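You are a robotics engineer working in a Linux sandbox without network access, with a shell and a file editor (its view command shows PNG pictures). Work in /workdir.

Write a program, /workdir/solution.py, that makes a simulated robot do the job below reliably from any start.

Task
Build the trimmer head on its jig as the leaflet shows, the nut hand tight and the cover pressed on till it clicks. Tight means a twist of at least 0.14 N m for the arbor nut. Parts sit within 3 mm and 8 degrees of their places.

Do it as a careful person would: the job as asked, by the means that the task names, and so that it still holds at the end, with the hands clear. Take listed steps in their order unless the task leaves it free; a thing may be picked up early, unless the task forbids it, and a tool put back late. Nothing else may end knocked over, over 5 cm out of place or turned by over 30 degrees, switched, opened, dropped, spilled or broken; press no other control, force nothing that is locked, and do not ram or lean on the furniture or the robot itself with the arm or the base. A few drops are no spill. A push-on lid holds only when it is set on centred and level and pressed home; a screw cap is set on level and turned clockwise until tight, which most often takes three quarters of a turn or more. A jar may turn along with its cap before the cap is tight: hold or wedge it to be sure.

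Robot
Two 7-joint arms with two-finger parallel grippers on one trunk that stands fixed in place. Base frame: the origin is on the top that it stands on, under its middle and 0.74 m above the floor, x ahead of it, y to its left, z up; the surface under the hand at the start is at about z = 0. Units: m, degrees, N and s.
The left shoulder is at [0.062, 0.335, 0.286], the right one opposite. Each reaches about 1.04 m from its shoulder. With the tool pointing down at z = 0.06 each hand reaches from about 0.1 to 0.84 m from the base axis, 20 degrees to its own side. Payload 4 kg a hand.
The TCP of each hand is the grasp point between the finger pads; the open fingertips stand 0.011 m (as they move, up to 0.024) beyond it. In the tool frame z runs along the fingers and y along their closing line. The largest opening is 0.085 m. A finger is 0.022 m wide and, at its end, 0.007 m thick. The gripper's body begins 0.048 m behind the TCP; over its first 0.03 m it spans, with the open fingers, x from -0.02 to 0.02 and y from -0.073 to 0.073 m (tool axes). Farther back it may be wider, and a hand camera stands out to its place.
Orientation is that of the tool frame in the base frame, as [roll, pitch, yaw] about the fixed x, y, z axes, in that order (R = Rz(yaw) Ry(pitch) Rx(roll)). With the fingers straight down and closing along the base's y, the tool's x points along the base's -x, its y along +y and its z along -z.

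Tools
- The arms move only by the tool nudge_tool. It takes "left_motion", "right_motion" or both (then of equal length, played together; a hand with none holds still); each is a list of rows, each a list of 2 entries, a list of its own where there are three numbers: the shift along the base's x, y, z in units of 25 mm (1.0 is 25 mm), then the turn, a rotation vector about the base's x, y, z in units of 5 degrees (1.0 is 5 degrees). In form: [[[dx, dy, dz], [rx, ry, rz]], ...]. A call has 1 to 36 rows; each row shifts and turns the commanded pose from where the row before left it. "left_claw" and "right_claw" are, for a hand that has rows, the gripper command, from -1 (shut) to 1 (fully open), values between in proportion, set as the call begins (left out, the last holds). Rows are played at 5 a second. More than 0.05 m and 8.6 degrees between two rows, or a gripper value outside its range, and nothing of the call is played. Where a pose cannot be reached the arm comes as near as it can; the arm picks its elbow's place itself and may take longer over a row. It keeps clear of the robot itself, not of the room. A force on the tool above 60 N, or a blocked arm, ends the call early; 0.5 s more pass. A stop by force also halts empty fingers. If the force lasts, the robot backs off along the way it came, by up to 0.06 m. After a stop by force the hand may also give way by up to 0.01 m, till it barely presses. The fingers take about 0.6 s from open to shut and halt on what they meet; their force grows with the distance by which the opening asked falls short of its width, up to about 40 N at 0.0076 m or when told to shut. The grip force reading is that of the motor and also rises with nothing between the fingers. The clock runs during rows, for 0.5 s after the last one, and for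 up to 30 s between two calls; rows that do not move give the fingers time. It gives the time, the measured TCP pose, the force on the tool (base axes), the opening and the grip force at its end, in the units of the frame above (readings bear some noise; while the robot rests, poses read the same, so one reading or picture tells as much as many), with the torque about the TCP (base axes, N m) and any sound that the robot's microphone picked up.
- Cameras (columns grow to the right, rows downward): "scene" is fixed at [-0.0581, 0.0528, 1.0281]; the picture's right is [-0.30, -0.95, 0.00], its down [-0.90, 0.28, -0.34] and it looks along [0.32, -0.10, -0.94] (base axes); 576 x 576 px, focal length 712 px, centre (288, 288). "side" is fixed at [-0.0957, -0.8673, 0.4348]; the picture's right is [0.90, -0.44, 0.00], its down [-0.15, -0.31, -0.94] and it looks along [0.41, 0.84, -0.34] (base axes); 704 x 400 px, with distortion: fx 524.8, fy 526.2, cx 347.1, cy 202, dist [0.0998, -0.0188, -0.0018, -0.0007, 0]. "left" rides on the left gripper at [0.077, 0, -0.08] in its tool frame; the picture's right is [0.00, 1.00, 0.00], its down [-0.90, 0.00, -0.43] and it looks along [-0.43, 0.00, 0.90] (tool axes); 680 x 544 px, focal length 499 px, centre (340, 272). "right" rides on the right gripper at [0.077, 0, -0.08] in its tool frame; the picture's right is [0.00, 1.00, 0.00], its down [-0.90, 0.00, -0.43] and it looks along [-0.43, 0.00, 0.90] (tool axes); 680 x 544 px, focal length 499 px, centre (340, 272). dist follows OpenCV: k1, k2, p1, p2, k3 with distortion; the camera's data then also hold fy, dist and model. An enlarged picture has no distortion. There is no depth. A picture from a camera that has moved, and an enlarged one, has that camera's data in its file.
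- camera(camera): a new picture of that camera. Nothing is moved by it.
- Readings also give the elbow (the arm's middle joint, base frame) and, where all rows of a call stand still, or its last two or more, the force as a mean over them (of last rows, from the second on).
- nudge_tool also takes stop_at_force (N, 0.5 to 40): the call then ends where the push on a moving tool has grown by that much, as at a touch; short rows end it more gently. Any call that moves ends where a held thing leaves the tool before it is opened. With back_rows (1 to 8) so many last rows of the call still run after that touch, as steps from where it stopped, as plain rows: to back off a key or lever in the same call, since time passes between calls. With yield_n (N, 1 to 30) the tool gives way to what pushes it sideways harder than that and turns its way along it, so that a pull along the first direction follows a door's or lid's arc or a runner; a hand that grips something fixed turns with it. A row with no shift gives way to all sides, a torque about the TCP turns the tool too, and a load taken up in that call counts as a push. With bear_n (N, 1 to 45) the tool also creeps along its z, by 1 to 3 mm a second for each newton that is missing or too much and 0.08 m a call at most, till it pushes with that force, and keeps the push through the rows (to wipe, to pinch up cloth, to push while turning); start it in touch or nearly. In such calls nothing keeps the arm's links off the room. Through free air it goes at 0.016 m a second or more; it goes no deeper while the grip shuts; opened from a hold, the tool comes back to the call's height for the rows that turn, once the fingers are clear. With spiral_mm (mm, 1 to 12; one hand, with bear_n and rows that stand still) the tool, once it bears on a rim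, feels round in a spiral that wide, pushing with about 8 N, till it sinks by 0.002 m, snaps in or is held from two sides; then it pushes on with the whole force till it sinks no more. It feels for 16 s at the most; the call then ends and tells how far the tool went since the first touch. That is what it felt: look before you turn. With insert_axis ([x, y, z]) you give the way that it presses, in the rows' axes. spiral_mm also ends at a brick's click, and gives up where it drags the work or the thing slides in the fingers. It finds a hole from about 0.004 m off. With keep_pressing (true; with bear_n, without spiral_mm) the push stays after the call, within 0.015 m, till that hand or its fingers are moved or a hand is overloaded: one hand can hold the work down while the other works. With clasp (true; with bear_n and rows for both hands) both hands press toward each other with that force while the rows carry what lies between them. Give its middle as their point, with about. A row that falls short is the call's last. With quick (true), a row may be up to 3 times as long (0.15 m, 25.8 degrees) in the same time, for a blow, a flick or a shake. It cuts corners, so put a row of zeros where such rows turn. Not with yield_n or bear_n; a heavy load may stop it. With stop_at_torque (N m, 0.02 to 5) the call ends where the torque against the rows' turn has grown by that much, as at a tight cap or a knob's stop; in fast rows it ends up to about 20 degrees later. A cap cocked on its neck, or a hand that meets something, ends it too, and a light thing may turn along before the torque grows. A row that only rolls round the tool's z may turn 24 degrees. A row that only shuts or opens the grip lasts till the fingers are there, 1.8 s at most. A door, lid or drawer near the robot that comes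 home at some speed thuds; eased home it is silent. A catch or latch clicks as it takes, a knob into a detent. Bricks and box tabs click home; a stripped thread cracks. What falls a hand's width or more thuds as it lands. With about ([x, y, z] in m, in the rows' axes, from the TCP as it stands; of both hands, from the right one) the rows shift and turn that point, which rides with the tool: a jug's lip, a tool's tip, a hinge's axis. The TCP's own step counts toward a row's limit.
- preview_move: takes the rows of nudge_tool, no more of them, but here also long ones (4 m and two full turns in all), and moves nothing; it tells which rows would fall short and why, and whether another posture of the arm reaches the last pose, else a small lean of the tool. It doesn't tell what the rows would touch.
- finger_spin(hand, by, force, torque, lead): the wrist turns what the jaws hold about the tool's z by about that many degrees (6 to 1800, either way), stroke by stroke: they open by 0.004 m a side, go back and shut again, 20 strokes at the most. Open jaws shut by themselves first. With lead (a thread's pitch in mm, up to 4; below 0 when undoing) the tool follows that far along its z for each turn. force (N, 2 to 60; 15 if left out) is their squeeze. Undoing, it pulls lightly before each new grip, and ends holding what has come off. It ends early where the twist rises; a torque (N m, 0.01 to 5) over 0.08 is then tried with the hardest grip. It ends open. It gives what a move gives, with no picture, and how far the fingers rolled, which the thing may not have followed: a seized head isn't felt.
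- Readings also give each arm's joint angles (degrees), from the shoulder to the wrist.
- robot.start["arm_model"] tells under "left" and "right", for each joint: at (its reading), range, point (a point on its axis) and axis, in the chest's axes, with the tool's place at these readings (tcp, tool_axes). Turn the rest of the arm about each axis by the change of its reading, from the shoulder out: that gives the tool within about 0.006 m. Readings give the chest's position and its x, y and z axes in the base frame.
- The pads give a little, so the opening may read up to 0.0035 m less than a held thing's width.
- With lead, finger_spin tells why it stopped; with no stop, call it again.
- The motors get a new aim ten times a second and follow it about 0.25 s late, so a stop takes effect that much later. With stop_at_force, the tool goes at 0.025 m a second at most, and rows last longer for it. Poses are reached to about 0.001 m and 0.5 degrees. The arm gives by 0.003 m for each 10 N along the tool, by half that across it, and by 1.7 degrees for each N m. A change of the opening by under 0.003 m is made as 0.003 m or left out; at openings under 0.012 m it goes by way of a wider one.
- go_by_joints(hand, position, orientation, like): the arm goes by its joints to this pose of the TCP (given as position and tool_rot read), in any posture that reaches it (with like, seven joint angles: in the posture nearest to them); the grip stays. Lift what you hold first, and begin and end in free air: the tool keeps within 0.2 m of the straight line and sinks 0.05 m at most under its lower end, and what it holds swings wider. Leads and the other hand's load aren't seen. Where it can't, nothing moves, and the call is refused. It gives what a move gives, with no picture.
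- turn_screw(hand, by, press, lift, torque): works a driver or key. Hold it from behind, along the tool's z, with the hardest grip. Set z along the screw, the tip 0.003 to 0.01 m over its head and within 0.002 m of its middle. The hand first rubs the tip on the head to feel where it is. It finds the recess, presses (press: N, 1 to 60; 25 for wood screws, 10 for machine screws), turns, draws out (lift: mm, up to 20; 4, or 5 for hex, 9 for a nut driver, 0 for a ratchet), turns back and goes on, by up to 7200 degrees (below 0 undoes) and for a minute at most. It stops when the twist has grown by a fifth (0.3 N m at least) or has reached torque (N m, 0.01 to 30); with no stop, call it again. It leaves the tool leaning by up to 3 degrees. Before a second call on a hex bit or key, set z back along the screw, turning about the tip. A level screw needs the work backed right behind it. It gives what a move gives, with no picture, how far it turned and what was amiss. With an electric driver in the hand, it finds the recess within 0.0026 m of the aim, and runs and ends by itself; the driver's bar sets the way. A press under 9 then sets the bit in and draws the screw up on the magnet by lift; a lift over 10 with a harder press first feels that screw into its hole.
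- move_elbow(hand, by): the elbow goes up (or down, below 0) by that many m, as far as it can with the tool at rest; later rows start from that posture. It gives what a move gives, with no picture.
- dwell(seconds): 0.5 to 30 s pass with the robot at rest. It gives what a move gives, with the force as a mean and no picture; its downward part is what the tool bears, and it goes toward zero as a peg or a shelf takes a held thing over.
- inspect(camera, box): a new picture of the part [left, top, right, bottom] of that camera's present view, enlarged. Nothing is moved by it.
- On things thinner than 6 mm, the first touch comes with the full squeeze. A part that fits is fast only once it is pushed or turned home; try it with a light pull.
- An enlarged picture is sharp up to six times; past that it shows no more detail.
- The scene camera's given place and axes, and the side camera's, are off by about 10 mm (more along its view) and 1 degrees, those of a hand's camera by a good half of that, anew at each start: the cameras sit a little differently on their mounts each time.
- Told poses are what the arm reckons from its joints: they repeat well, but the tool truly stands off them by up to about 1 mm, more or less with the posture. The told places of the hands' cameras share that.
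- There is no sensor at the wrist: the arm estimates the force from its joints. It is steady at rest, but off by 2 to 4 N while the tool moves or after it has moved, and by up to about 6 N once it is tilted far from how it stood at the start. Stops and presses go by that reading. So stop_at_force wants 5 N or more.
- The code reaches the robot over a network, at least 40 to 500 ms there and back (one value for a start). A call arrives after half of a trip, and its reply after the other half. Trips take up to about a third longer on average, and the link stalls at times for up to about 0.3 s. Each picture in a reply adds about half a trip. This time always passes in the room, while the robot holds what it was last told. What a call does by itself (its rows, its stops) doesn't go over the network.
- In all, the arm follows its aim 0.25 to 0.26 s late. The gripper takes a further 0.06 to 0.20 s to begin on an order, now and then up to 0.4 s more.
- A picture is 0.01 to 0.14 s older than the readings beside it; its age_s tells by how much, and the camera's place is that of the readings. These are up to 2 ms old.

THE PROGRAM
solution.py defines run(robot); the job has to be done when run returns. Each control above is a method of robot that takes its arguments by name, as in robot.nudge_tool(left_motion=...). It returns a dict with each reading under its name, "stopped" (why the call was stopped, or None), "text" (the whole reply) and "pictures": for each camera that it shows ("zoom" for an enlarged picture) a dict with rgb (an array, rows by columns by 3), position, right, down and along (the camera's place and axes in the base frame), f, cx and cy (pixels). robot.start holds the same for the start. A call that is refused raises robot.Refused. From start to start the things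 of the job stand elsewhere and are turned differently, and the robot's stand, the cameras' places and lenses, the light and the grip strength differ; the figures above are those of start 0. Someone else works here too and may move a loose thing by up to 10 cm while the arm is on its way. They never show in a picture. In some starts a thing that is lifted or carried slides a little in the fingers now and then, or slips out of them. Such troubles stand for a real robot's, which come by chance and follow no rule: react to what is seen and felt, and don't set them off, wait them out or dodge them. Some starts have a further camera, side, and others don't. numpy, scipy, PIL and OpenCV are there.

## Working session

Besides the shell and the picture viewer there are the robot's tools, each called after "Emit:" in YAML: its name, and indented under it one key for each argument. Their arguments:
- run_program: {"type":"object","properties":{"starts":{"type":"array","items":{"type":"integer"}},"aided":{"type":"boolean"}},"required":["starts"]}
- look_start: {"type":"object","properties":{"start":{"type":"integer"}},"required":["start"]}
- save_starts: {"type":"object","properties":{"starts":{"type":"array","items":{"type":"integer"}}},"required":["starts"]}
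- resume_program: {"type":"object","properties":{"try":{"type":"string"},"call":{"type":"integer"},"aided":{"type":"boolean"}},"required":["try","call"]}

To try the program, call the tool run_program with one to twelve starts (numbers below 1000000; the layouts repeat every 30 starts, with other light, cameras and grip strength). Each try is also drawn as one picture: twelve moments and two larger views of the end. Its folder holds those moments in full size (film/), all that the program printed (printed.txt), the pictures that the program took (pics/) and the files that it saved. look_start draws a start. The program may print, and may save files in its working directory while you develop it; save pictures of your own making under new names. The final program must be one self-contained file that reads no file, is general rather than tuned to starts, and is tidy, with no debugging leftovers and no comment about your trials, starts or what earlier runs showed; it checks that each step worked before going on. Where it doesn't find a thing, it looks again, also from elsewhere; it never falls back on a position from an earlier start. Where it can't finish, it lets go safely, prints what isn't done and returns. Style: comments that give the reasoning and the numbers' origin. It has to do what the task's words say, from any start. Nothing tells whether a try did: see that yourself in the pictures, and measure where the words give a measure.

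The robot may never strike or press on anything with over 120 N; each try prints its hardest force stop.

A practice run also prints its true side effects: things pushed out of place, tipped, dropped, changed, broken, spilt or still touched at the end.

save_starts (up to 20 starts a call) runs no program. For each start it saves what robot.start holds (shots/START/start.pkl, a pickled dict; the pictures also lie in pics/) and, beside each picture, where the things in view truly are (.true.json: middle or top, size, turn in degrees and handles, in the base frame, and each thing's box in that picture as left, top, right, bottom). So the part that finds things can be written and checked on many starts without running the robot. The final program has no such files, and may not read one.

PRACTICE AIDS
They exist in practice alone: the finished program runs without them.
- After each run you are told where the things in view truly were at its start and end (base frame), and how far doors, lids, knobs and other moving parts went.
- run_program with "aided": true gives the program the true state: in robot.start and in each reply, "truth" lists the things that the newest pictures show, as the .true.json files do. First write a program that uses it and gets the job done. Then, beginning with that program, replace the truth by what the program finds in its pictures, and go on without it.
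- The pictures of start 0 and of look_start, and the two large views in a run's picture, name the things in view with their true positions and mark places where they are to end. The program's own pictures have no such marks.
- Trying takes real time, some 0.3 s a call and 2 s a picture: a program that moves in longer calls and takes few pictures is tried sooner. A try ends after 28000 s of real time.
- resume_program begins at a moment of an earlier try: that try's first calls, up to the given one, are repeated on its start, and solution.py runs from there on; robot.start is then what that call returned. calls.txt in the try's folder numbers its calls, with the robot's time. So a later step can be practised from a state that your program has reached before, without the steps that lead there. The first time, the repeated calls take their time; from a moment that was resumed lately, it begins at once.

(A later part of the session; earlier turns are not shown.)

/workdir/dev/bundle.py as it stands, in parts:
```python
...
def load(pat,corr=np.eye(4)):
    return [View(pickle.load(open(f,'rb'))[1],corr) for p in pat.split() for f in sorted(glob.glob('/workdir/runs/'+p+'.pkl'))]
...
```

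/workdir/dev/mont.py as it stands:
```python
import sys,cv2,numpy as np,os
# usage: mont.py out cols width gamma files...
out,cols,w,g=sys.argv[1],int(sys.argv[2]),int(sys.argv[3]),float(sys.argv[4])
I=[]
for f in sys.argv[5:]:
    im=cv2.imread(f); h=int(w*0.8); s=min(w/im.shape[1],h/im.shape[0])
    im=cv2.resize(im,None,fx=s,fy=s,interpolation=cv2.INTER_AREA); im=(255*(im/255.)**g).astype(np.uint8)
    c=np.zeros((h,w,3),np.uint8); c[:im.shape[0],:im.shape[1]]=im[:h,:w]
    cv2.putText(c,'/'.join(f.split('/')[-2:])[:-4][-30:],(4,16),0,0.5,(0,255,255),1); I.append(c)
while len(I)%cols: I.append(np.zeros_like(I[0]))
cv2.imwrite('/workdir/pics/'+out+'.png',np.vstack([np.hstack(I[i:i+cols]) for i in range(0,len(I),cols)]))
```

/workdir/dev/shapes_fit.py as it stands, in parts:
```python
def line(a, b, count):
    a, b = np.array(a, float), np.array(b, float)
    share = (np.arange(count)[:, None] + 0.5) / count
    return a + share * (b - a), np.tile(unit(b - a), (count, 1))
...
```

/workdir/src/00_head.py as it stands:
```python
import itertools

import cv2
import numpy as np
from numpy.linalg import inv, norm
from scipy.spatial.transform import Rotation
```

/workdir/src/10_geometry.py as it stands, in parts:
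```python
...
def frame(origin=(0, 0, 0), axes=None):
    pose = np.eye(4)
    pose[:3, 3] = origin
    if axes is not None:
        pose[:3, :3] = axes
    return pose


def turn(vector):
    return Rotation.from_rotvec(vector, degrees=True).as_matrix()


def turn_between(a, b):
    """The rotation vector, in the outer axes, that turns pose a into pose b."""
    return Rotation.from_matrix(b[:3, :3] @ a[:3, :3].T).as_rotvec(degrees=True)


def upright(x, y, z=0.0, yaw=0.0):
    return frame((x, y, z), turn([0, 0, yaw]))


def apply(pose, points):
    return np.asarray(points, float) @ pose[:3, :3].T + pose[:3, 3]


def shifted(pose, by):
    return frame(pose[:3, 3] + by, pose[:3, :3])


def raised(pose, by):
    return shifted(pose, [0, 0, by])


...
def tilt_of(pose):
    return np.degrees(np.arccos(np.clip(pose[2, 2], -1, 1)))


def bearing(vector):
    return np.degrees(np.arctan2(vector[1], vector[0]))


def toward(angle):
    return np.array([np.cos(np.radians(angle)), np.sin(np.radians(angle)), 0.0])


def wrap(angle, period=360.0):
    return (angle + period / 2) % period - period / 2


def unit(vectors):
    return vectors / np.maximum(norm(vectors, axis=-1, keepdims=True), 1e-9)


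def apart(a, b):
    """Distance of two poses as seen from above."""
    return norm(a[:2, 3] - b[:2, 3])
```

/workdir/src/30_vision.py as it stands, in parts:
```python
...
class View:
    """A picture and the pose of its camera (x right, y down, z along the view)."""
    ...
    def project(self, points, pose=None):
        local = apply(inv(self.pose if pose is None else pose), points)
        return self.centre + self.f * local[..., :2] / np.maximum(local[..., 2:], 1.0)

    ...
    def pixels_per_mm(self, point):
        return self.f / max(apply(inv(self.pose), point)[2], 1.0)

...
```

View /workdir/pics/a.png

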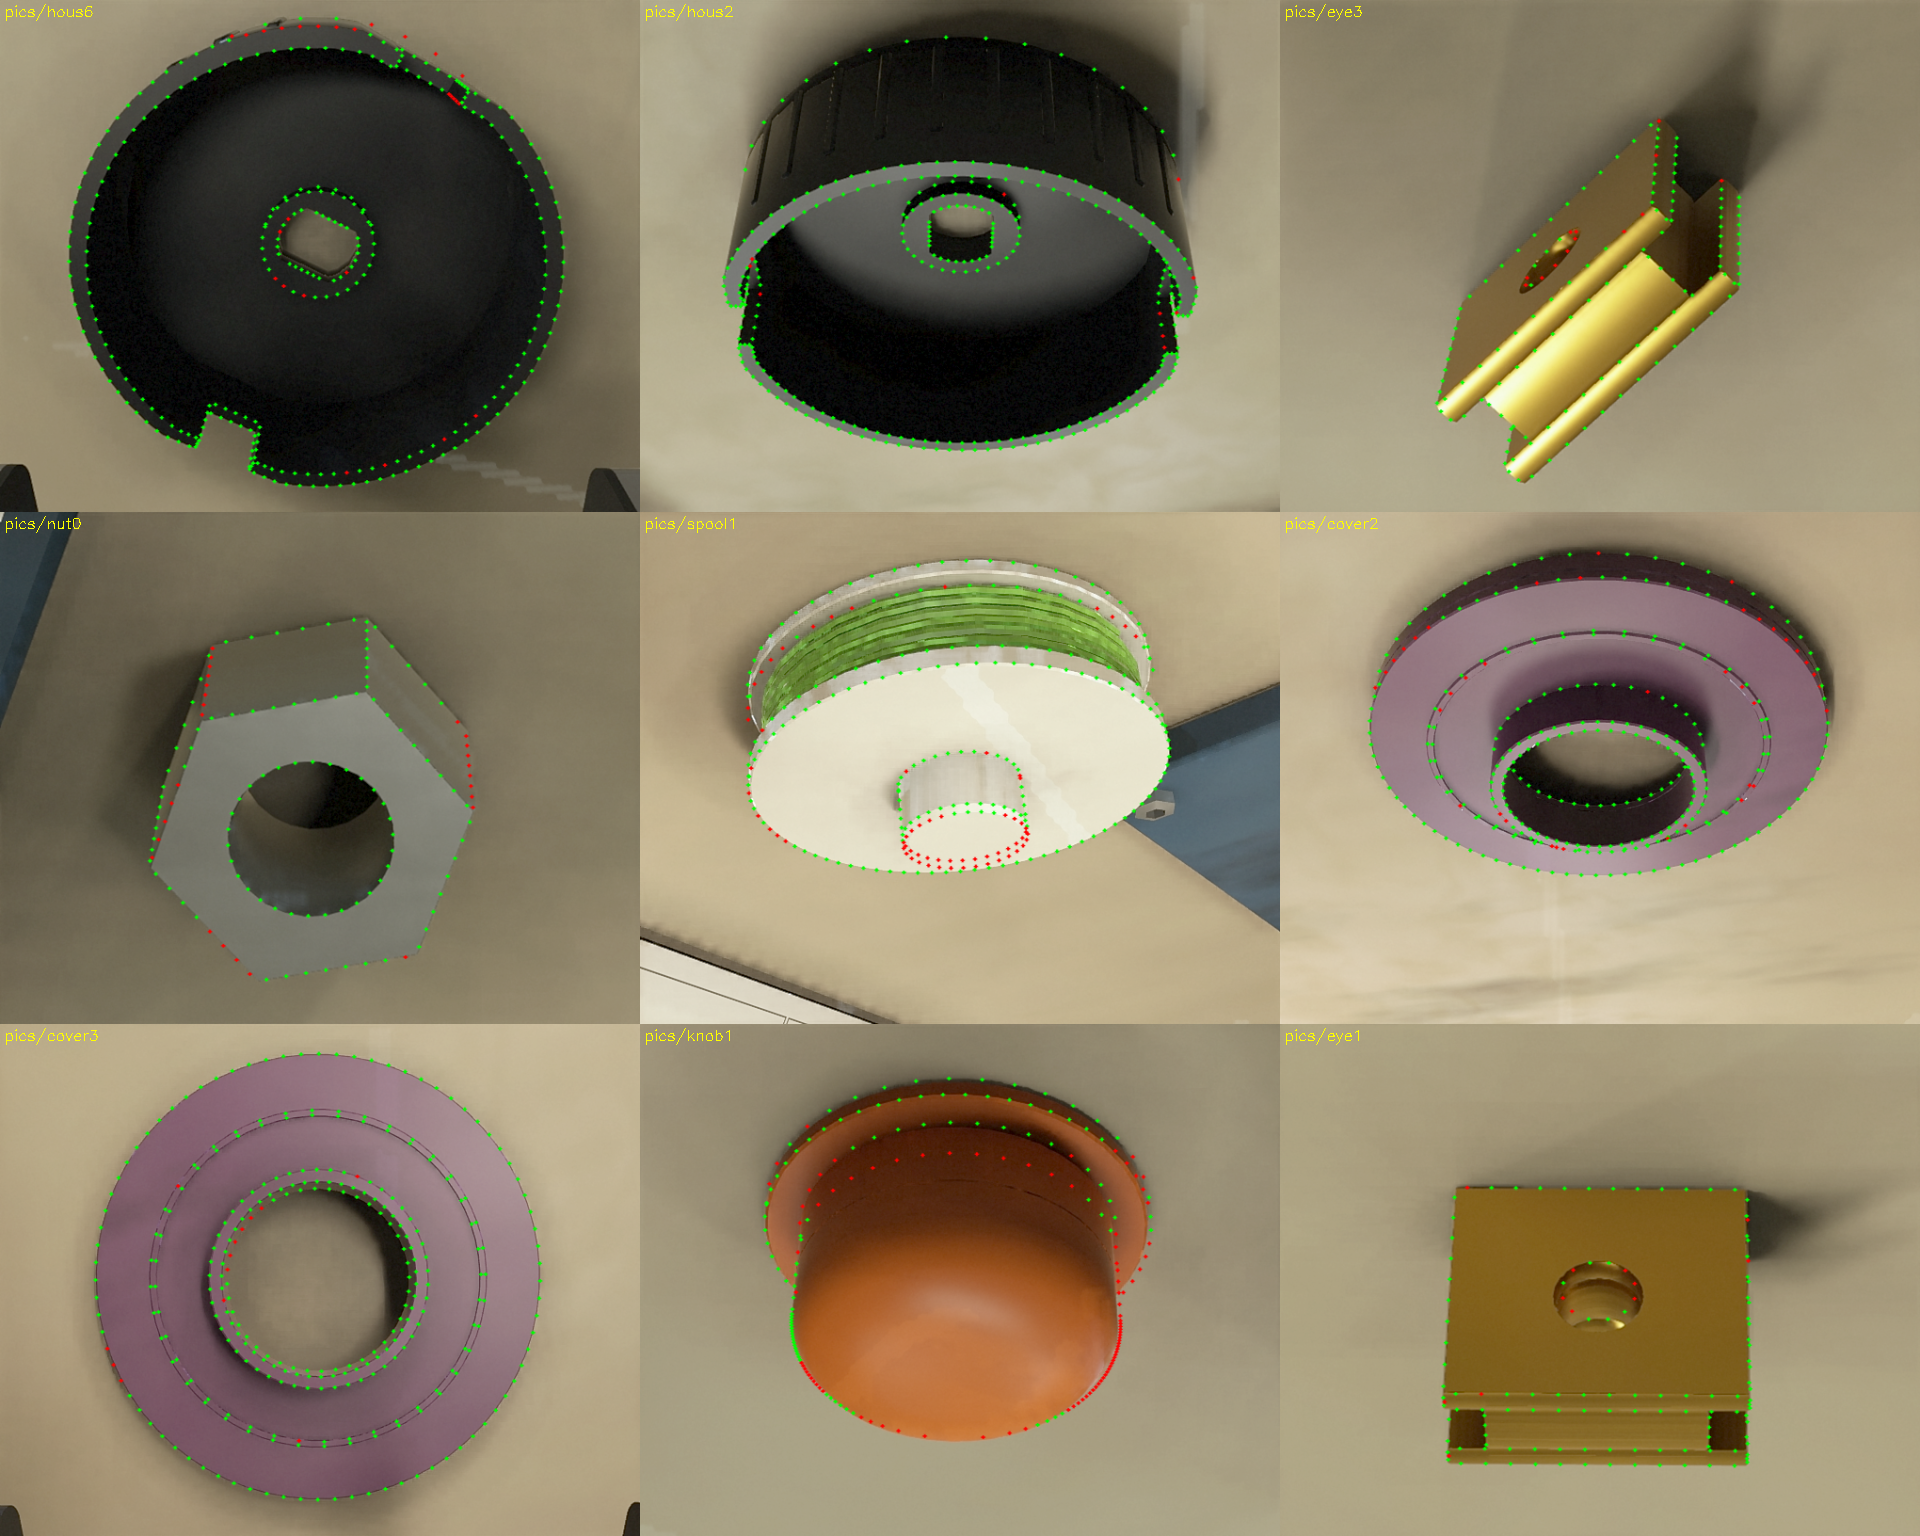

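```bash
cd /workdir && cat > dev/b3.py <<'E'
__name__='x'; exec(open('/workdir/dev/bundle.py').read())
C,D=pickle.load(open('/workdir/dev/cal1.pkl','rb'))
V=load('004_start0/spring?',C['left'][0])+load('007_start0/spring_1',C['right'][0])
th,z=np.meshgrid(np.radians(np.arange(0,360,.25)),np.arange(27,-3,-.125))
I=[]
for v in V[1:]:
    P=np.stack([143+15.8*np.cos(th),293+15.8*np.sin(th),z],-1)
    im=cv2.remap(v.rgb[:,:,::-1],v.project(P).astype(np.float32),None,cv2.INTER_LINEAR); im=(255*(im/255.)**.6).astype(np.uint8)
    print(bearing(v.pose[:3,3]-[143,293,0]))
    for zz in range(0,25,6): cv2.line(im,(0,(27-zz)*8),(1440,(27-zz)*8),(0,0,255))
    I.append(im)
# leaflet corners
import json
def V3(n):
    d=json.load(open(f'/workdir/runs/003_start0/pics/{n}.json')); d['rgb']=cv2.imread(f'/workdir/runs/003_start0/pics/{n}.png')[:,:,::-1]; return View(d,C['right'][0])
v=V3('004_right')
L=upright(606,-108,0,-1)
for ang in (55,):
    s,y=np.meshgrid(np.arange(340,-20,-.5),np.arange(360,-360,-.5),indexing='ij')
    P=apply(L,np.stack([-96.5+s*np.cos(np.radians(ang)),y,3+s*np.sin(np.radians(ang))],-1))
    im=cv2.remap(v.rgb[:,:,::-1],v.project(P).astype(np.float32),None,cv2.INTER_LINEAR); I.append(im)
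cv2.imwrite('/workdir/pics/a.png',np.vstack(I))
# fingers on plane x=11 of the tool
I=[]
for h in C:
    pic,zp,_,last=pickle.load(open(f'/workdir/runs/006_start0/jig_{h}1.pkl','rb')); v=View(pic,C[h][0])
    M=[]
    for f in glob.glob(f'/workdir/runs/006_start0/jig_{h}?.pkl'):
        p_,_,_,l_=pickle.load(open(f,'rb'))
        T=frame(1000*np.array(l_[h+'_position']),Rotation.from_euler('xyz',l_[h+'_tool_rot'],degrees=True).as_matrix()); m=inv(T)@View(p_).told; M.append(np.r_[m[:3,3],Rotation.from_matrix(m[:3,:3]).as_euler('ZXY',degrees=True)])
    print(h,np.mean(M,0),np.std(M,0))
    T=frame(1000*np.array(last[h+'_position']),Rotation.from_euler('xyz',last[h+'_tool_rot'],degrees=True).as_matrix())
    zz,y=np.meshgrid(np.arange(50,-40,-.2),np.arange(-70,70,.2),indexing='ij')
    im=cv2.remap(v.rgb[:,:,::-1],v.project(apply(T,np.stack([0*y+11,y,zz],-1))).astype(np.float32),None,cv2.INTER_CUBIC); im=(255*(im/255.)**.5).astype(np.uint8)
    for a in range(0,700,50): cv2.line(im,(a,0),(a,450),(0,0,255));cv2.line(im,(0,a),(700,a),(0,0,255))
    I.append(im)
cv2.imwrite('/workdir/pics/b.png',np.hstack(I))
E
python3 dev/b3.py
```

```text
-4.658619795542323
-46.62983333939615
left [ 75.12   0.07 -80.88  89.93 -25.49   0.  ] [0.26 0.16 0.34 0.05 0.07 0.07]
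right [ 77.3   -1.74 -78.39  89.94 -25.49   0.  ] [0.16 0.16 0.24 0.03 0.02 0.05]
```

View /workdir/pics/a.png

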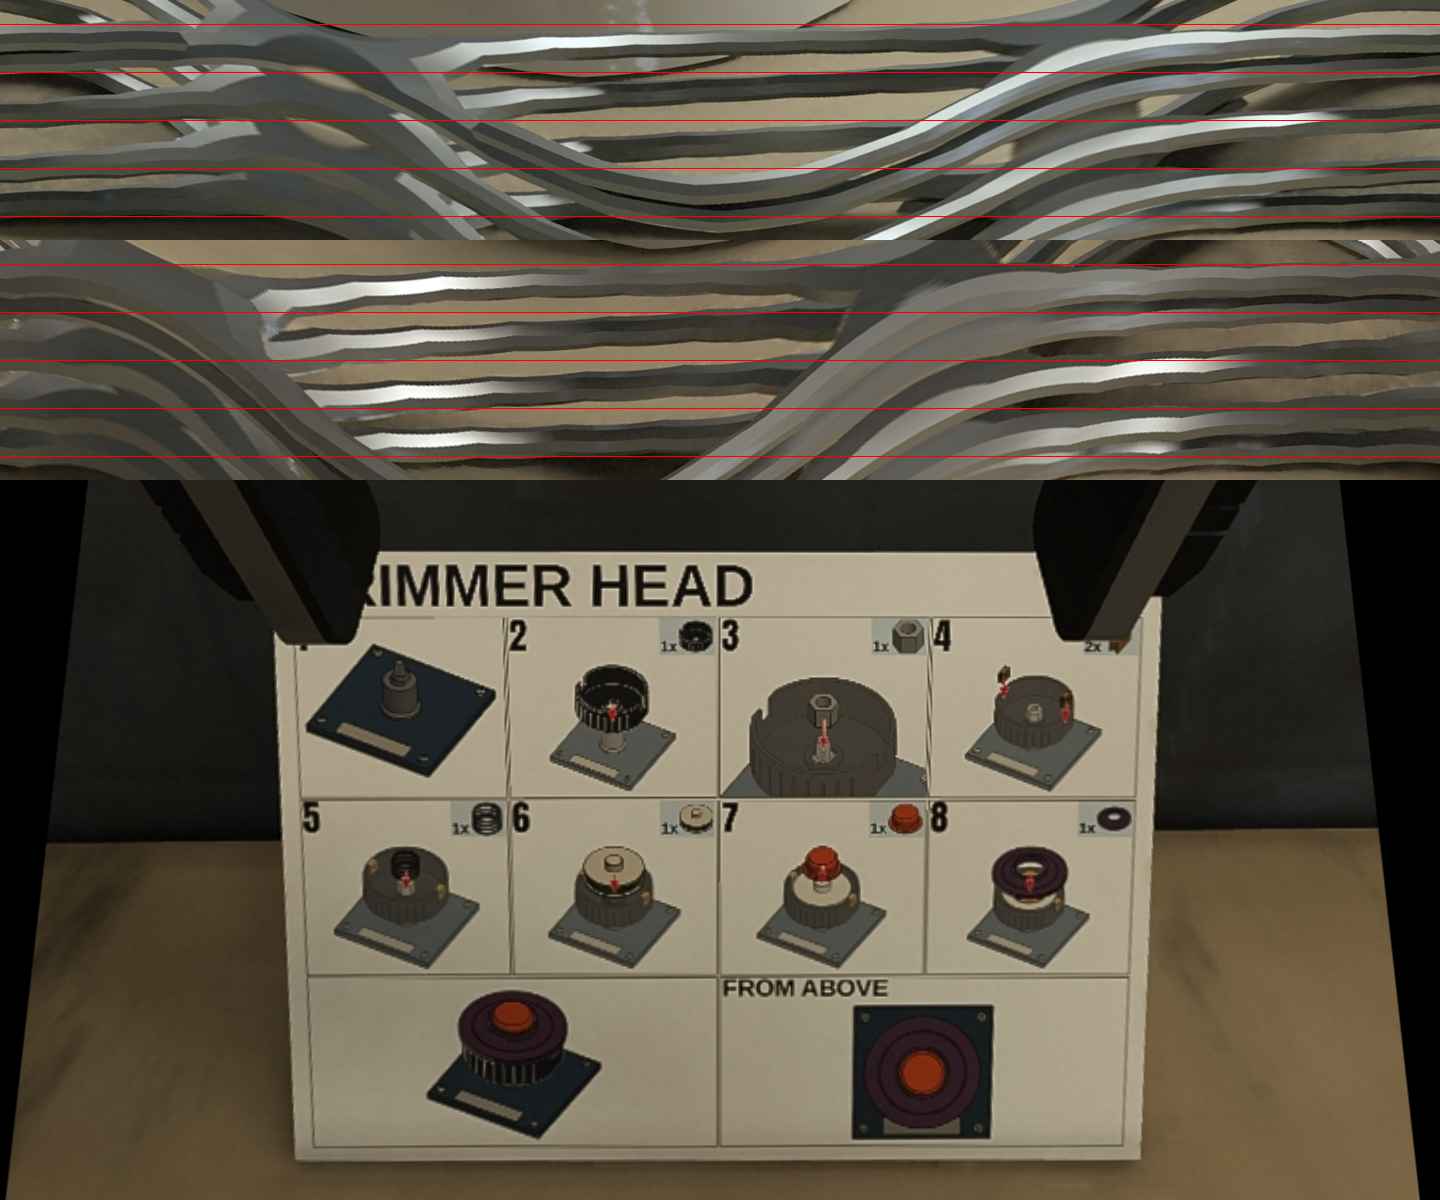

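View /workdir/pics/b.png

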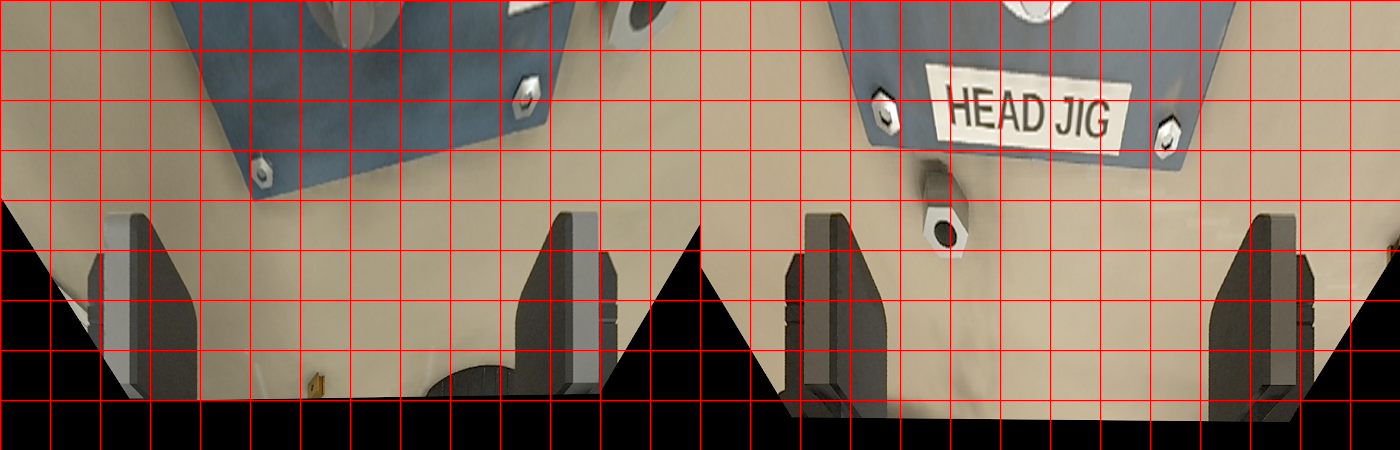

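```bash
cd /workdir && cat > src/20_shapes.py <<'E'
# ---------------------------------------------------------------------------
# Shapes. The sizes are triangulated from hand camera pictures of the parts.
# Each frame has its origin in the middle of the foot and z up, and lies as
# the jig's frame once the part is fitted: the label at -x, the slots at +-y.
# ---------------------------------------------------------------------------

SIDES = (1, -1)
SKIN = 0.1      # solids are this much thinner than their edges, so as not to hide them


def line(a, b, count):
    a, b = np.array(a, float), np.array(b, float)
    share = (np.arange(count)[:, None] + 0.5) / count
    return a + share * (b - a), np.tile(unit(b - a), (count, 1))


def arc(radius, z, count, start=0.0, end=360.0):
    angle = np.radians(start + (np.arange(count) + 0.5) / count * (end - start))
    cos, sin, zero = np.cos(angle), np.sin(angle), np.zeros(count)
    return (np.column_stack([radius * cos, radius * sin, zero + z]),
            np.column_stack([-sin, cos, zero]))


def loop(corners, count):
    return [line(a, b, count) for a, b in zip(corners, np.roll(corners, -1, 0))]


def rectangle(x0, x1, half_width, z):
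    return [(x0, -half_width, z), (x1, -half_width, z), (x1, half_width, z), (x0, half_width, z)]


class Shape:
    """Edges to look for, and a solid(x, y, z, r) that tells which of them are hidden.

    contour(eye) adds the outlines of smooth surfaces, which depend on the viewpoint;
    slack is how closely (mm) the edges follow the real ones.
    """

    def __init__(self, radius, height, edges, solid, contour=None, slack=0.2):
        self.radius, self.height, self.slack = radius, height, slack
        self.edges, self.solid, self.contour = edges, solid, contour
        self.middle = np.array([0, 0, height / 2])

    def hides(self, points, eye):
        rays = unit(eye - points)
        size = np.hypot(self.radius, self.height / 2)
        first = np.maximum(np.sum((self.middle - points) * rays, axis=1) - size, 0.6)
        steps = first[:, None] + np.arange(0, 2 * size, np.clip(size / 40, 0.6, 1.5))
        x, y, z = (points.T[..., None] + rays.T[..., None] * steps).astype(np.float32)
        return self.solid(x, y, z, np.sqrt(x * x + y * y)).any(1)

    def edges_from(self, eye):
        edges = self.edges + (self.contour(eye) if self.contour else [])
        points, tangents = (np.vstack(column) for column in zip(*edges))
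        shown = ~self.hides(points, eye)
        return points[shown], tangents[shown]


def between(value, low, high):
    return (value > low + SKIN) & (value < high - SKIN)


def turned_contour(profile):
    """Outline of a turned surface given by rows of radius, z and the normal's elevation."""
    r, z, elevation = np.array(profile, float).T
    nr, nz = np.cos(np.radians(elevation)), np.sin(np.radians(elevation))

    def contour(eye):
        cos = (nr * r + nz * (z - eye[2])) / (nr * max(np.hypot(*eye[:2]), 1e-3))
        grazed = np.abs(cos) < 1
        edges = []
        for side in SIDES:
            angle = np.arctan2(eye[1], eye[0]) + side * np.arccos(np.clip(cos, -1, 1))
            points = np.column_stack([r * np.cos(angle), r * np.sin(angle), z])[grazed]
            normals = np.column_stack([nr * np.cos(angle), nr * np.sin(angle), nz])[grazed]
            spaced = np.unique(np.round(points / 2.5), axis=0, return_index=True)[1]
            edges.append((points[spaced], unit(np.cross(normals, eye - points))[spaced]))
        return edges
    return contour


def jig_shape():
    edges = loop(rectangle(-65, 65, 65, 10), 20) + loop(rectangle(-61.7, -44.5, 37.15, 10.4), 12)
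    edges += [arc(16, 45, 60), arc(4, 67, 24), arc(19, 13, 24)]     # post, stud's tip, collar
    edges += [line((-4, side * y, z), (4, side * y, z), 6)
              for side in SIDES for y, z in ((6, 53), (7, 45))]     # the key's flats

    def solid(x, y, z, r):
        return ((r < 16 - SKIN) & between(z, 0, 45) | (r < 5) & between(z, 0, 66)
                | (r < 9) & between(y, -7, 7) & between(z, 0, 50))
    return Shape(20, 67, edges, solid, turned_contour([(16, z, 0) for z in range(20, 42, 3)]))


def housing_shape():
    edges = [arc(13.9, 8, 30), arc(13.9, 4, 20)]                    # hub
    for radius, flat in ((51.8, 49.5), (48.15, 46.5)):              # the wall, outside and inside
        half = np.degrees(np.arcsin(flat / radius))
        end = np.sqrt(radius ** 2 - flat ** 2)
        edges += [arc(radius, 36, 40, middle - half, middle + half) for middle in (0, 180)]
        for side, y in itertools.product(SIDES, (flat, -flat)):     # flats and slots
            edges += [line((side * 7, y, 36), (side * end, y, 36), 3),
                      line((side * 7, y, 36), (side * 7, y, 20), 5),
                      line((0, y, 20), (side * 7, y, 20), 3)]
    edges += [line((a * 7, b * 46.5, 36), (a * 7, b * 49.5, 36), 4) for a in SIDES for b in SIDES]
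    edges += [line((-5, side * 7.5, 8), (5, side * 7.5, 8), 6) for side in SIDES]
    for middle in (0, 180):                                         # keyed hole and foot
        edges += [arc(10, 8, 8, middle - 45, middle + 45),
                  arc(51.8, 0, 16, middle - 70, middle + 70)]

    def solid(x, y, z, r):
        wall = ((r > 48.15 + SKIN) | (abs(y) > 46.5 + SKIN)) & ((abs(x) > 7.1) | (z < 19.9))
        return ((r < 51.8 - SKIN) & between(y, -49.5, 49.5) & between(z, 0, 36)
                & (wall | (r < 13.9 - SKIN) & (z < 8 - SKIN) | (z < 4 - SKIN)))
    return Shape(52, 36, edges, solid)


def nut_shape():
    corners = np.array([9.5 / np.cos(np.pi / 6) * toward(a) for a in range(0, 360, 60)])
    top = corners + [0, 0, 16]
    edges = loop(top, 8) + loop(corners, 5) + [arc(5.5, 16, 30), arc(5.5, 0, 16)]
    edges += [line(a, b, 6) for a, b in zip(corners, top)]

    def solid(x, y, z, r):
        across = np.maximum(abs(y), abs(y) / 2 + abs(x) * np.cos(np.pi / 6))
        return (across < 9.5 - SKIN / 2) & (r > 5.5 + SKIN) & between(z, 0, 16)
    return Shape(11, 16, edges, solid)


def eyelet_shape():
    """Two flanges of 18 x 16 x 1.55 on a core 13.3 wide; the rims are slightly rounded."""
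    edges = []
    for a in SIDES:
        for z in (0.15, 15.85):
            edges += [line((-9, a * y, z), (9, a * y, z), 10) for y in (2, 3.55)]
            edges += [line((a * 6.65, -2, z), (a * 6.65, 2, z), 5)]
            edges += [line((a * 9, b * 2.2, z), (a * 9, b * 3.35, z), 3) for b in SIDES]
        edges += [line((a * 9, b * y, 0), (a * 9, b * y, 16), 9) for b in SIDES for y in (2, 3.55)]
        points, tangents = arc(2.6, a * 3.55, 12)
        edges.append((points[:, [0, 2, 1]] + [0, 0, 8], tangents[:, [0, 2, 1]]))

    def solid(x, y, z, _):
        return (between(x, -9, 9) & (abs(y) < 3.52) & between(z, 0.15, 15.85)
                & (between(x, -6.65, 6.65) | (abs(y) > 2.03)))
    return Shape(9.7, 16, edges, solid)


def spring_shape():
    """4.5 turns of 2.6 mm wire at a pitch of 6.3, closed at both ends."""
    def rise(turns):
        return np.clip(11.85 + 6.3 * (turns - 2.25), 1.3, 22.4)

    turns = np.linspace(0, 4.5, 180)
    wire = np.column_stack([15.7 * np.cos(2 * np.pi * turns), 15.7 * np.sin(2 * np.pi * turns),
                            rise(turns)])
    tangents = unit(np.gradient(wire, axis=0))

    def contour(eye):
        aside = 1.25 * unit(np.cross(tangents, eye - wire))
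        return [(wire + side * aside, tangents) for side in SIDES]

    def solid(x, y, z, r):
        inside = abs(r - 15.7) < 1.2
        phase = np.arctan2(y[inside], x[inside]) / (2 * np.pi) % 1
        gap = np.min([abs(z[inside] - rise(phase + n)) for n in range(5)], axis=0)
        inside[inside] = np.hypot(r[inside] - 15.7, gap) < 1.2
        return inside
    return Shape(17, 24, [], solid, contour, slack=0.35)


def spool_shape():
    edges = [arc(41.2, 23, 90), arc(41.2, 19.5, 40), arc(41.2, 0.5, 40),    # flanges
             arc(12.6, 23, 16), arc(12.6, 34, 24)]                          # boss

    def solid(x, y, z, r):
        return (r < 41.2 - SKIN) & between(z, 0.5, 23) | (r < 12.6 - SKIN) & between(z, 1, 34)
    return Shape(41.2, 35, edges, solid, slack=0.35)


def knob_shape():
    corner, centre = 7.0, 19.5      # the crown's rounding and the height of its centre
    profile = [(22.3 - corner + corner * np.cos(np.radians(a)),
                centre + corner * np.sin(np.radians(a)), a) for a in np.arange(0, 75, 0.1)]
    profile += [(22.3, z, 0) for z in range(5, 19, 3)]

    def solid(x, y, z, r):
        crown = np.hypot(np.maximum(r - 22.3 + corner, 0), np.maximum(z - centre, 0))
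        return (r < 27.3 - SKIN) & between(z, 0, 3) | (crown < corner - 0.3) & (z > 1)
    return Shape(27.3, 28, [arc(27.3, 3, 60), arc(27.3, 0, 40), arc(22.3, 3, 30)], solid,
                 turned_contour(profile), slack=0.35)


def cover_shape():
    edges = [arc(55.6, 7.8, 90), arc(55.6, 0.4, 50),                        # skirt
             arc(25.8, 19.2, 50), arc(23, 19.2, 50), arc(23, 6, 30)]        # collar

    def solid(x, y, z, r):
        return (between(r, 23, 55.6) & between(z, 6, 7.8) | between(r, 52, 55.6)
                & between(z, 0.4, 7) | between(r, 23, 25.8) & between(z, 6, 19.2))
    return Shape(55.6, 19.2, edges, solid, slack=0.35)


def on_leaflet(across, up):
    """A point of the leaflet, an A3 board that leans back from its lower edge along +x."""
    return up * np.cos(np.radians(60)), across, 4 + up * np.sin(np.radians(60))


LEAFLET_CORNERS = [on_leaflet(-210, 0), on_leaflet(210, 0),
                   on_leaflet(210, 300), on_leaflet(-210, 300)]
LEAFLET = Shape(1, 0, loop(LEAFLET_CORNERS, 50), lambda x, y, z, r: r < 0, slack=2.5)
JIG = jig_shape()


def finger_tip(opening):
    """How far the fingertips stand beyond the TCP. They swing on 57 mm links, which
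    gives the stated 11 mm when open and 24 mm when shut."""
    return np.sqrt(57.15 ** 2 - (opening / 2 - 5.5) ** 2) - 32.8


def fingers_shape(opening):
    """The fingers in the tool's frame, as something that hides edges."""
    tip = finger_tip(opening)

    def solid(x, y, z, _):
        out = abs(y) - opening / 2
        return (abs(x) < 11.7) & (z < tip + 0.7) & (out > -0.2) & (out < 8.5 + (tip - z) / 3)
    return Shape(opening / 2 + 45, 0, [], solid)


E
cat > src/50_arm.py <<'E'
# ---------------------------------------------------------------------------
# One arm with its gripper and camera.
# ---------------------------------------------------------------------------

OPEN = 85.0
WRIST = 309.5                       # from the TCP back to the wrist joint (arm_model)
UPPER_ARM, FOREARM = 421.0, 314.0   # arm_model
DOWN = np.diag([1.0, -1.0, -1.0])


class Setback(Exception):
    """A step didn't work; the text says what was seen or felt."""


def tool_pose(point, heading, lean=0.0):
    """Fingers down, the camera on the side of heading; lean tips the fingers toward it."""
    return frame(point, turn([0, 0, heading]) @ turn([0, -lean, 0]) @ DOWN)


def backed(pose, by):
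    return shifted(pose, -by * pose[:3, 2])


def swing_and_heading(pose):
    """A tool pose as a heading and then a swing (rotation vector) off the vertical."""
    swing = unit(np.cross([0, 0, -1.0], pose[:3, 2])) * (180 - tilt_of(pose))
    return swing, bearing(turn(-swing) @ pose[:3, 0])


def enlarge(robot, camera, whole, point, half):
    """An enlarged picture of +-half mm around a point; whole is the camera's plain view."""
    size = np.array(whole.rgb.shape[1::-1])
    # Enlarging past six times adds no detail.
    extent = size * np.clip(2 * half * whole.pixels_per_mm(point) / size.min(), 1 / 6, 1)
    corner = np.clip(whole.project(point) - extent / 2, 0, size - extent)
    box = [int(round(value)) for value in (*corner, *(corner + extent))]
    return robot.inspect(camera=camera, box=box)["pictures"]["zoom"]


class Arm:
    def __init__(self, robot, name):
        self.robot, self.name = robot, name
        start = robot.start
        self.shoulder = 1000 * (np.array(start["chest position"])
                                + start["arm_model"][name]["point"][1])
        self.heard = []                 # sounds since this list was last emptied
        self.take(start)
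        self.aim = self.pose            # the commanded pose, from which rows count
        self.whole = View(start["pictures"][name])
        self.mount = inv(self.pose) @ self.whole.told
        self.correction = np.eye(4)     # from the camera as told to the real one
        self.jig = None                 # the jig's pose as this arm reckons it

    def take(self, reply):
        def reading(key):
            return np.array(reply[f"{self.name}_{key}"], float)

        self.reply = reply
        self.pose = frame(1000 * reading("position"),
                          Rotation.from_euler("xyz", reading("tool_rot"), True).as_matrix())
        self.opening = 1000 * reading("grip_width")
        self.force, self.torque = reading("contact_force"), reading("wrist_torque")
        self.joints, self.elbow = reading("joint angles"), 1000 * reading("elbow")
        self.heard += [str(value) for key, value in reply.items() if "sound" in key]

    def elbow_for(self, pose):
        """Where the raised elbow would be for this tool pose; None if out of reach."""
        wrist = pose[:3, 3] - WRIST * pose[:3, 2]
        span = norm(wrist - self.shoulder)
        if not 252 < span < 724:        # the elbow's range of 2 to 145 degrees, less 10 mm
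            return None
        along = (wrist - self.shoulder) / span
        foot = (span ** 2 + UPPER_ARM ** 2 - FOREARM ** 2) / (2 * span)
        elbow = (self.shoulder + foot * along
                 + np.sqrt(UPPER_ARM ** 2 - foot ** 2) * unit([0, 0, 1] - along[2] * along))
        bends = unit(wrist - elbow) @ pose[:3, 2] > np.cos(np.radians(112))    # its range: 117
        return elbow if bends else None

    def outward(self, pose):
        """The heading at which the last joint is near the middle of its range."""
        return bearing(pose[:3, 3] - WRIST * pose[:3, 2] - self.shoulder)

    def twist(self, pose):
        return wrap(swing_and_heading(pose)[1] - self.outward(pose))

    def route(self, poses, step=45.0, angle=8.0):
        """The way from the aim through these poses, cut into rows. The hand turns the way
        round that keeps the last joint off its ends."""
        way = [self.aim]
        for goal in poses:
            start = way[-1]
            (swing0, heading0), (swing1, _) = swing_and_heading(start), swing_and_heading(goal)
            spin = (self.twist(goal) - self.twist(start)
                    + wrap(self.outward(goal) - self.outward(start)))
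            shift = goal[:3, 3] - start[:3, 3]
            count = 1 + int(max(norm(shift) / step, (abs(spin) + norm(swing1 - swing0)) / angle))
            for share in np.arange(1, count + 1) / count:
                axes = (turn(swing0 + share * (swing1 - swing0))
                        @ turn([0, 0, heading0 + share * spin]) @ DOWN)
                way.append(frame(start[:3, 3] + share * shift, axes))
        return way

    def rows(self, way):
        return {f"{self.name}_motion": [[((b[:3, 3] - a[:3, 3]) / 25).tolist(),
                                         (turn_between(a, b) / 5).tolist()]
                                        for a, b in zip(way, way[1:])]}

    def can_follow(self, poses):
        step = 60.0
        while len(way := self.route(poses, step, step / 3)) > 37:
            step *= 1.3
        try:
            return "fall short" not in self.robot.preview_move(**self.rows(way))["text"]
        except self.robot.Refused:
            return False

    def play(self, way, **options):
        """Play a way, 36 rows a call. True if it was neither stopped nor out of reach."""
        for first in range(0, len(way) - 1, 36):
            leg = way[first:first + 37]
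            self.take(self.robot.nudge_tool(**self.rows(leg), **options))
            cut_short = bool(self.reply["stopped"]) or "out of reach" in self.reply["text"]
            self.aim = self.pose if cut_short or "bear_n" in options else leg[-1]
            if cut_short:
                return False
        return True

    def move(self, *poses, step=45.0, **options):
        if not self.play(self.route(poses, step), **options):
            raise Setback(f"the {self.name} arm didn't get there: "
                          f"{self.reply['stopped'] or 'out of reach'}")

    def feel(self, pose, force, step):
        """Go toward a pose in short rows; True if something stopped the tool on the way."""
        return not self.play(self.route([pose], step), stop_at_force=force)

    def stay(self, rows, **options):
        return self.play([self.aim] * (rows + 1), **options)

    def claw(self, opening):
        return {f"{self.name}_claw": float(np.clip(2 * opening / OPEN - 1, -1, 1))}

    def set_jaws(self, opening):
        self.stay(4, **self.claw(opening))      # up to 0.6 s to begin and 0.6 s to travel

    def picture(self, point=None, half=None):
        """The hand camera's view, or an enlargement of +-half mm around a point."""
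        if point is None:
            picture = self.robot.camera(camera=self.name)["pictures"][self.name]
        else:
            self.whole.pose = self.pose @ self.mount @ self.correction
            picture = enlarge(self.robot, self.name, self.whole, point, half)
        view = View(picture, self.correction)
        view.screens = [(fingers_shape(self.opening), view.told @ inv(self.mount))]
        return view


E
cat > dev/e7.py <<'E'
import pickle
def run(robot):
    arms=[Arm(robot,n) for n in ('left','right')]
    cam=View(robot.start['pictures']['scene'])
    truth=robot.start['truth']
    def park(a):
        far=tool_pose(a.shoulder*[1,1,0]+[440,0,440],0); near=tool_pose(a.shoulder*[1,1,0]+[240,0,220],0)
        p=near if apart(far,cam.pose)<400 else far
        a.move(raised(a.aim,max(0,340-a.aim[2,3])),raised(p,max(0,340-p[2,3])),p)
    for a in arms: park(a)
    out={'truth':truth,'start':{k:v for k,v in robot.start.items()},'parked':{k:v for k,v in arms[1].reply.items()}}
    out['scene']=robot.camera(camera='scene')['pictures']['scene']
    out['tiles']=[robot.inspect(camera='scene',box=[x,y,x+312,y+312])['pictures']['zoom'] for x in (0,264) for y in (0,264)]
    out['zooms']=[(t,enlarge(robot,'scene',cam,1000*np.array(t['centre']),30)) for t in truth if t['name'] in('line eyelet','arbor nut','head spring')]
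    out['hand']=[]
    C=np.mean([t['centre'] for t in truth if t['name']!='leaflet'],0)*1000
    for a,dy in zip(arms,(60,-60)):
        p=tool_pose([max(C[0],330),C[1]+dy,200 if dy>0 else 300],0); p=tool_pose(p[:3,3],a.outward(p))
        try:
            a.move(raised(p,140),p); v=robot.camera(camera=a.name)['pictures'][a.name]; out['hand'].append((a.name,v,dict(a.reply)))
        except Setback as e: print(e)
        park(a); print(a.joints)
    pickle.dump(out,open('data.pkl','wb'))
E
cat src/{00,10,20,30,50}*.py dev/e7.py > solution.py
```

```text
(no output)
```

Emit:
run_program:
  starts: [1,3,8,21,26,19]
  aided: true

```text
start 1: the program ran to its end; ended at 30 s after 17 calls; force stops 0; side effects: none; picture: runs/009_start1/film.png
truly, at the start (base frame, m): head housing middle [0.723, -0.032, 0.018], turned 120.0 degrees; line eyelet middle [0.478, -0.071, 0.008], turned 38.0 degrees; line eyelet middle [0.305, 0.093, 0.008], turned -122.0 degrees; head spring middle [0.688, 0.134, 0.012], turned -149.0 degrees; wound spool middle [0.388, 0.154, 0.018], turned -5.0 degrees; bump knob middle [0.579, 0.22, 0.014], turned -27.0 degrees; arbor nut middle [0.534, 0.151, 0.008], turned -84.0 degrees; head cover middle [0.197, 0.008, 0.01], turned 67.0 degrees; leaflet middle [0.63, -0.226, 0.133], turned 178.0 degrees
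truly, at the end (base frame, m): head housing middle [0.723, -0.032, 0.018], turned 120.0 degrees; line eyelet middle [0.478, -0.071, 0.008], turned 38.0 degrees; line eyelet middle [0.305, 0.093, 0.008], turned -122.0 degrees; head spring middle [0.688, 0.134, 0.012], turned -149.0 degrees; wound spool middle [0.388, 0.154, 0.018], turned -5.0 degrees; bump knob middle [0.579, 0.22, 0.014], turned -27.0 degrees; arbor nut middle [0.534, 0.151, 0.008], turned -84.0 degrees; head cover middle [0.197, 0.008, 0.01], turned 67.0 degrees; leaflet middle [0.63, -0.226, 0.133], turned 178.0 degrees
[-57.4  -3.3 -51.8 126.1  -3.3  56.    7.4]
[ 13.3  18.6  22.7  60.8  -7.2 101.8   6.7]

start 3: the program ran to its end; ended at 25 s after 17 calls; force stops 0; side effects: none; picture: runs/009_start3/film.png
truly, at the start (base frame, m): head housing middle [0.132, 0.018, 0.018], turned 180.0 degrees; line eyelet middle [0.303, -0.254, 0.008], turned 100.0 degrees; line eyelet middle [0.4, -0.178, 0.008], turned 56.0 degrees; head spring middle [0.447, 0.14, 0.012], turned 69.0 degrees; wound spool middle [0.436, -0.257, 0.018], turned -176.0 degrees; bump knob middle [0.459, -0.055, 0.014], turned -69.0 degrees; arbor nut middle [0.172, 0.191, 0.008], turned -35.0 degrees; head cover middle [0.253, -0.413, 0.01], turned 98.0 degrees; leaflet middle [0.651, -0.146, 0.133], turned -85.0 degrees
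truly, at the end (base frame, m): head housing middle [0.132, 0.018, 0.018], turned 180.0 degrees; line eyelet middle [0.303, -0.254, 0.008], turned 100.0 degrees; line eyelet middle [0.4, -0.178, 0.008], turned 56.0 degrees; head spring middle [0.447, 0.14, 0.012], turned 69.0 degrees; wound spool middle [0.436, -0.257, 0.018], turned -176.0 degrees; bump knob middle [0.459, -0.055, 0.014], turned -69.0 degrees; arbor nut middle [0.172, 0.191, 0.008], turned -35.0 degrees; head cover middle [0.253, -0.413, 0.01], turned 98.0 degrees; leaflet middle [0.651, -0.146, 0.133], turned -85.0 degrees
[  6.   18.6  11.2  60.   -3.8 101.9   4. ]
[ 12.   18.7  21.2  60.3  -7.1 102.1   7. ]

start 8: the program ran to its end; ended at 25 s after 17 calls; force stops 0; side effects: none; picture: runs/009_start8/film.png
truly, at the start (base frame, m): head housing middle [0.315, 0.227, 0.018], turned 104.0 degrees; line eyelet middle [0.237, 0.122, 0.008], turned 100.0 degrees; line eyelet middle [0.357, -0.176, 0.008], turned 94.0 degrees; head spring middle [0.054, 0.217, 0.012], turned 142.0 degrees; wound spool middle [0.225, -0.116, 0.018], turned 161.0 degrees; bump knob middle [0.233, -0.237, 0.014], turned -114.0 degrees; arbor nut middle [0.179, 0.246, 0.008], turned 33.0 degrees; head cover middle [0.406, -0.261, 0.01], turned 1.0 degrees; leaflet middle [0.548, 0.106, 0.133], turned -93.0 degrees
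truly, at the end (base frame, m): head housing middle [0.315, 0.227, 0.018], turned 104.0 degrees; line eyelet middle [0.237, 0.122, 0.008], turned 100.0 degrees; line eyelet middle [0.357, -0.176, 0.008], turned 94.0 degrees; head spring middle [0.054, 0.217, 0.012], turned 142.0 degrees; wound spool middle [0.225, -0.116, 0.018], turned 161.0 degrees; bump knob middle [0.233, -0.237, 0.014], turned -114.0 degrees; arbor nut middle [0.179, 0.246, 0.008], turned 33.0 degrees; head cover middle [0.406, -0.261, 0.01], turned 1.0 degrees; leaflet middle [0.548, 0.106, 0.133], turned -93.0 degrees
[-3.900e+00  1.810e+01 -4.300e+00  6.060e+01  1.100e+00  1.012e+02
 -1.000e-01]
[ -1.4  18.4  -0.7  60.    0.3 101.6   0.6]

start 21: the program ran to its end; ended at 26 s after 17 calls; force stops 0; side effects: none; picture: runs/009_start21/film.png
truly, at the start (base frame, m): head housing middle [0.723, -0.048, 0.018], turned -106.0 degrees; line eyelet middle [0.419, 0.098, 0.008], turned 180.0 degrees; line eyelet middle [0.563, 0.152, 0.008], turned -104.0 degrees; head spring middle [0.794, 0.182, 0.012], turned -38.0 degrees; wound spool middle [0.437, 0.008, 0.018], turned 85.0 degrees; bump knob middle [0.362, 0.167, 0.014], turned 83.0 degrees; arbor nut middle [0.422, -0.126, 0.008], turned 59.0 degrees; head cover middle [0.197, 0.055, 0.01], turned 99.0 degrees; leaflet middle [0.561, -0.295, 0.133], turned -177.0 degrees
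truly, at the end (base frame, m): head housing middle [0.723, -0.048, 0.018], turned -106.0 degrees; line eyelet middle [0.419, 0.098, 0.008], turned 180.0 degrees; line eyelet middle [0.563, 0.152, 0.008], turned -104.0 degrees; head spring middle [0.794, 0.182, 0.012], turned -38.0 degrees; wound spool middle [0.437, 0.008, 0.018], turned 85.0 degrees; bump knob middle [0.362, 0.167, 0.014], turned 83.0 degrees; arbor nut middle [0.422, -0.126, 0.008], turned 59.0 degrees; head cover middle [0.197, 0.055, 0.01], turned 99.0 degrees; leaflet middle [0.561, -0.295, 0.133], turned -177.0 degrees
[  1.1  18.4   3.   59.6  -1.  102.    1.2]
[-2.700e+00  1.820e+01 -2.900e+00  6.030e+01  9.000e-01  1.013e+02
 -1.000e-01]

start 26: the program ran to its end; ended at 26 s after 17 calls; force stops 0; side effects: none; picture: runs/009_start26/film.png
truly, at the start (base frame, m): head housing middle [0.405, 0.192, 0.018], turned -28.0 degrees; line eyelet middle [0.38, 0.058, 0.008], turned 47.0 degrees; line eyelet middle [0.211, -0.222, 0.008], turned 74.0 degrees; head spring middle [0.158, 0.094, 0.012], turned 90.0 degrees; wound spool middle [0.323, -0.089, 0.018], turned 12.0 degrees; bump knob middle [0.27, 0.149, 0.014], turned 5.0 degrees; arbor nut middle [0.288, 0.24, 0.008], turned -133.0 degrees; head cover middle [0.519, -0.173, 0.01], turned 100.0 degrees; leaflet middle [0.597, 0.127, 0.133], turned -91.0 degrees
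truly, at the end (base frame, m): head housing middle [0.405, 0.192, 0.018], turned -28.0 degrees; line eyelet middle [0.38, 0.058, 0.008], turned 47.0 degrees; line eyelet middle [0.211, -0.222, 0.008], turned 74.0 degrees; head spring middle [0.158, 0.094, 0.012], turned 90.0 degrees; wound spool middle [0.323, -0.089, 0.018], turned 12.0 degrees; bump knob middle [0.27, 0.149, 0.014], turned 5.0 degrees; arbor nut middle [0.288, 0.24, 0.008], turned -133.0 degrees; head cover middle [0.519, -0.173, 0.01], turned 100.0 degrees; leaflet middle [0.597, 0.127, 0.133], turned -91.0 degrees
[ -2.9  18.5  -3.   59.5   0.9 102.2   0.2]
[  0.7  18.7   2.9  59.6  -1.1 101.9   1.6]

start 19: the program ran to its end; ended at 26 s after 17 calls; force stops 0; side effects: none; picture: runs/009_start19/film.png
truly, at the start (base frame, m): head housing middle [0.678, -0.126, 0.018], turned 119.0 degrees; line eyelet middle [0.387, 0.019, 0.008], turned 42.0 degrees; line eyelet middle [0.444, -0.033, 0.008], turned 37.0 degrees; head spring middle [0.671, 0.202, 0.012], turned -157.0 degrees; wound spool middle [0.568, 0.154, 0.018], turned 159.0 degrees; bump knob middle [0.459, 0.116, 0.014], turned -120.0 degrees; arbor nut middle [0.675, 0.259, 0.008], turned -168.0 degrees; head cover middle [0.174, -0.106, 0.01], turned 160.0 degrees; leaflet middle [0.67, -0.326, 0.133], turned -179.0 degrees
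truly, at the end (base frame, m): head housing middle [0.678, -0.126, 0.018], turned 119.0 degrees; line eyelet middle [0.387, 0.019, 0.008], turned 42.0 degrees; line eyelet middle [0.444, -0.033, 0.008], turned 37.0 degrees; head spring middle [0.671, 0.202, 0.012], turned -157.0 degrees; wound spool middle [0.568, 0.154, 0.018], turned 159.0 degrees; bump knob middle [0.459, 0.116, 0.014], turned -120.0 degrees; arbor nut middle [0.675, 0.259, 0.008], turned -168.0 degrees; head cover middle [0.174, -0.106, 0.01], turned 160.0 degrees; leaflet middle [0.67, -0.326, 0.133], turned -179.0 degrees
[-18.4  -2.3 -15.9 126.3  -0.8  56.1   2.9]
[  1.1  18.1   3.3  60.3  -1.2 101.6   1.8]
```

```bash
cd /workdir; ls runs; python3 dev/mont.py a 4 480 0.8 $(for d in $(ls -d runs/* | tail -6); do ls $d/pics/*.png | grep -v /000 | grep -E "scene|left"; done)
```

```text
003_start0
004_start0
005_start0
006_start0
007_start0
008_start0
009_start1
009_start19
009_start21
009_start26
009_start3
009_start8
```

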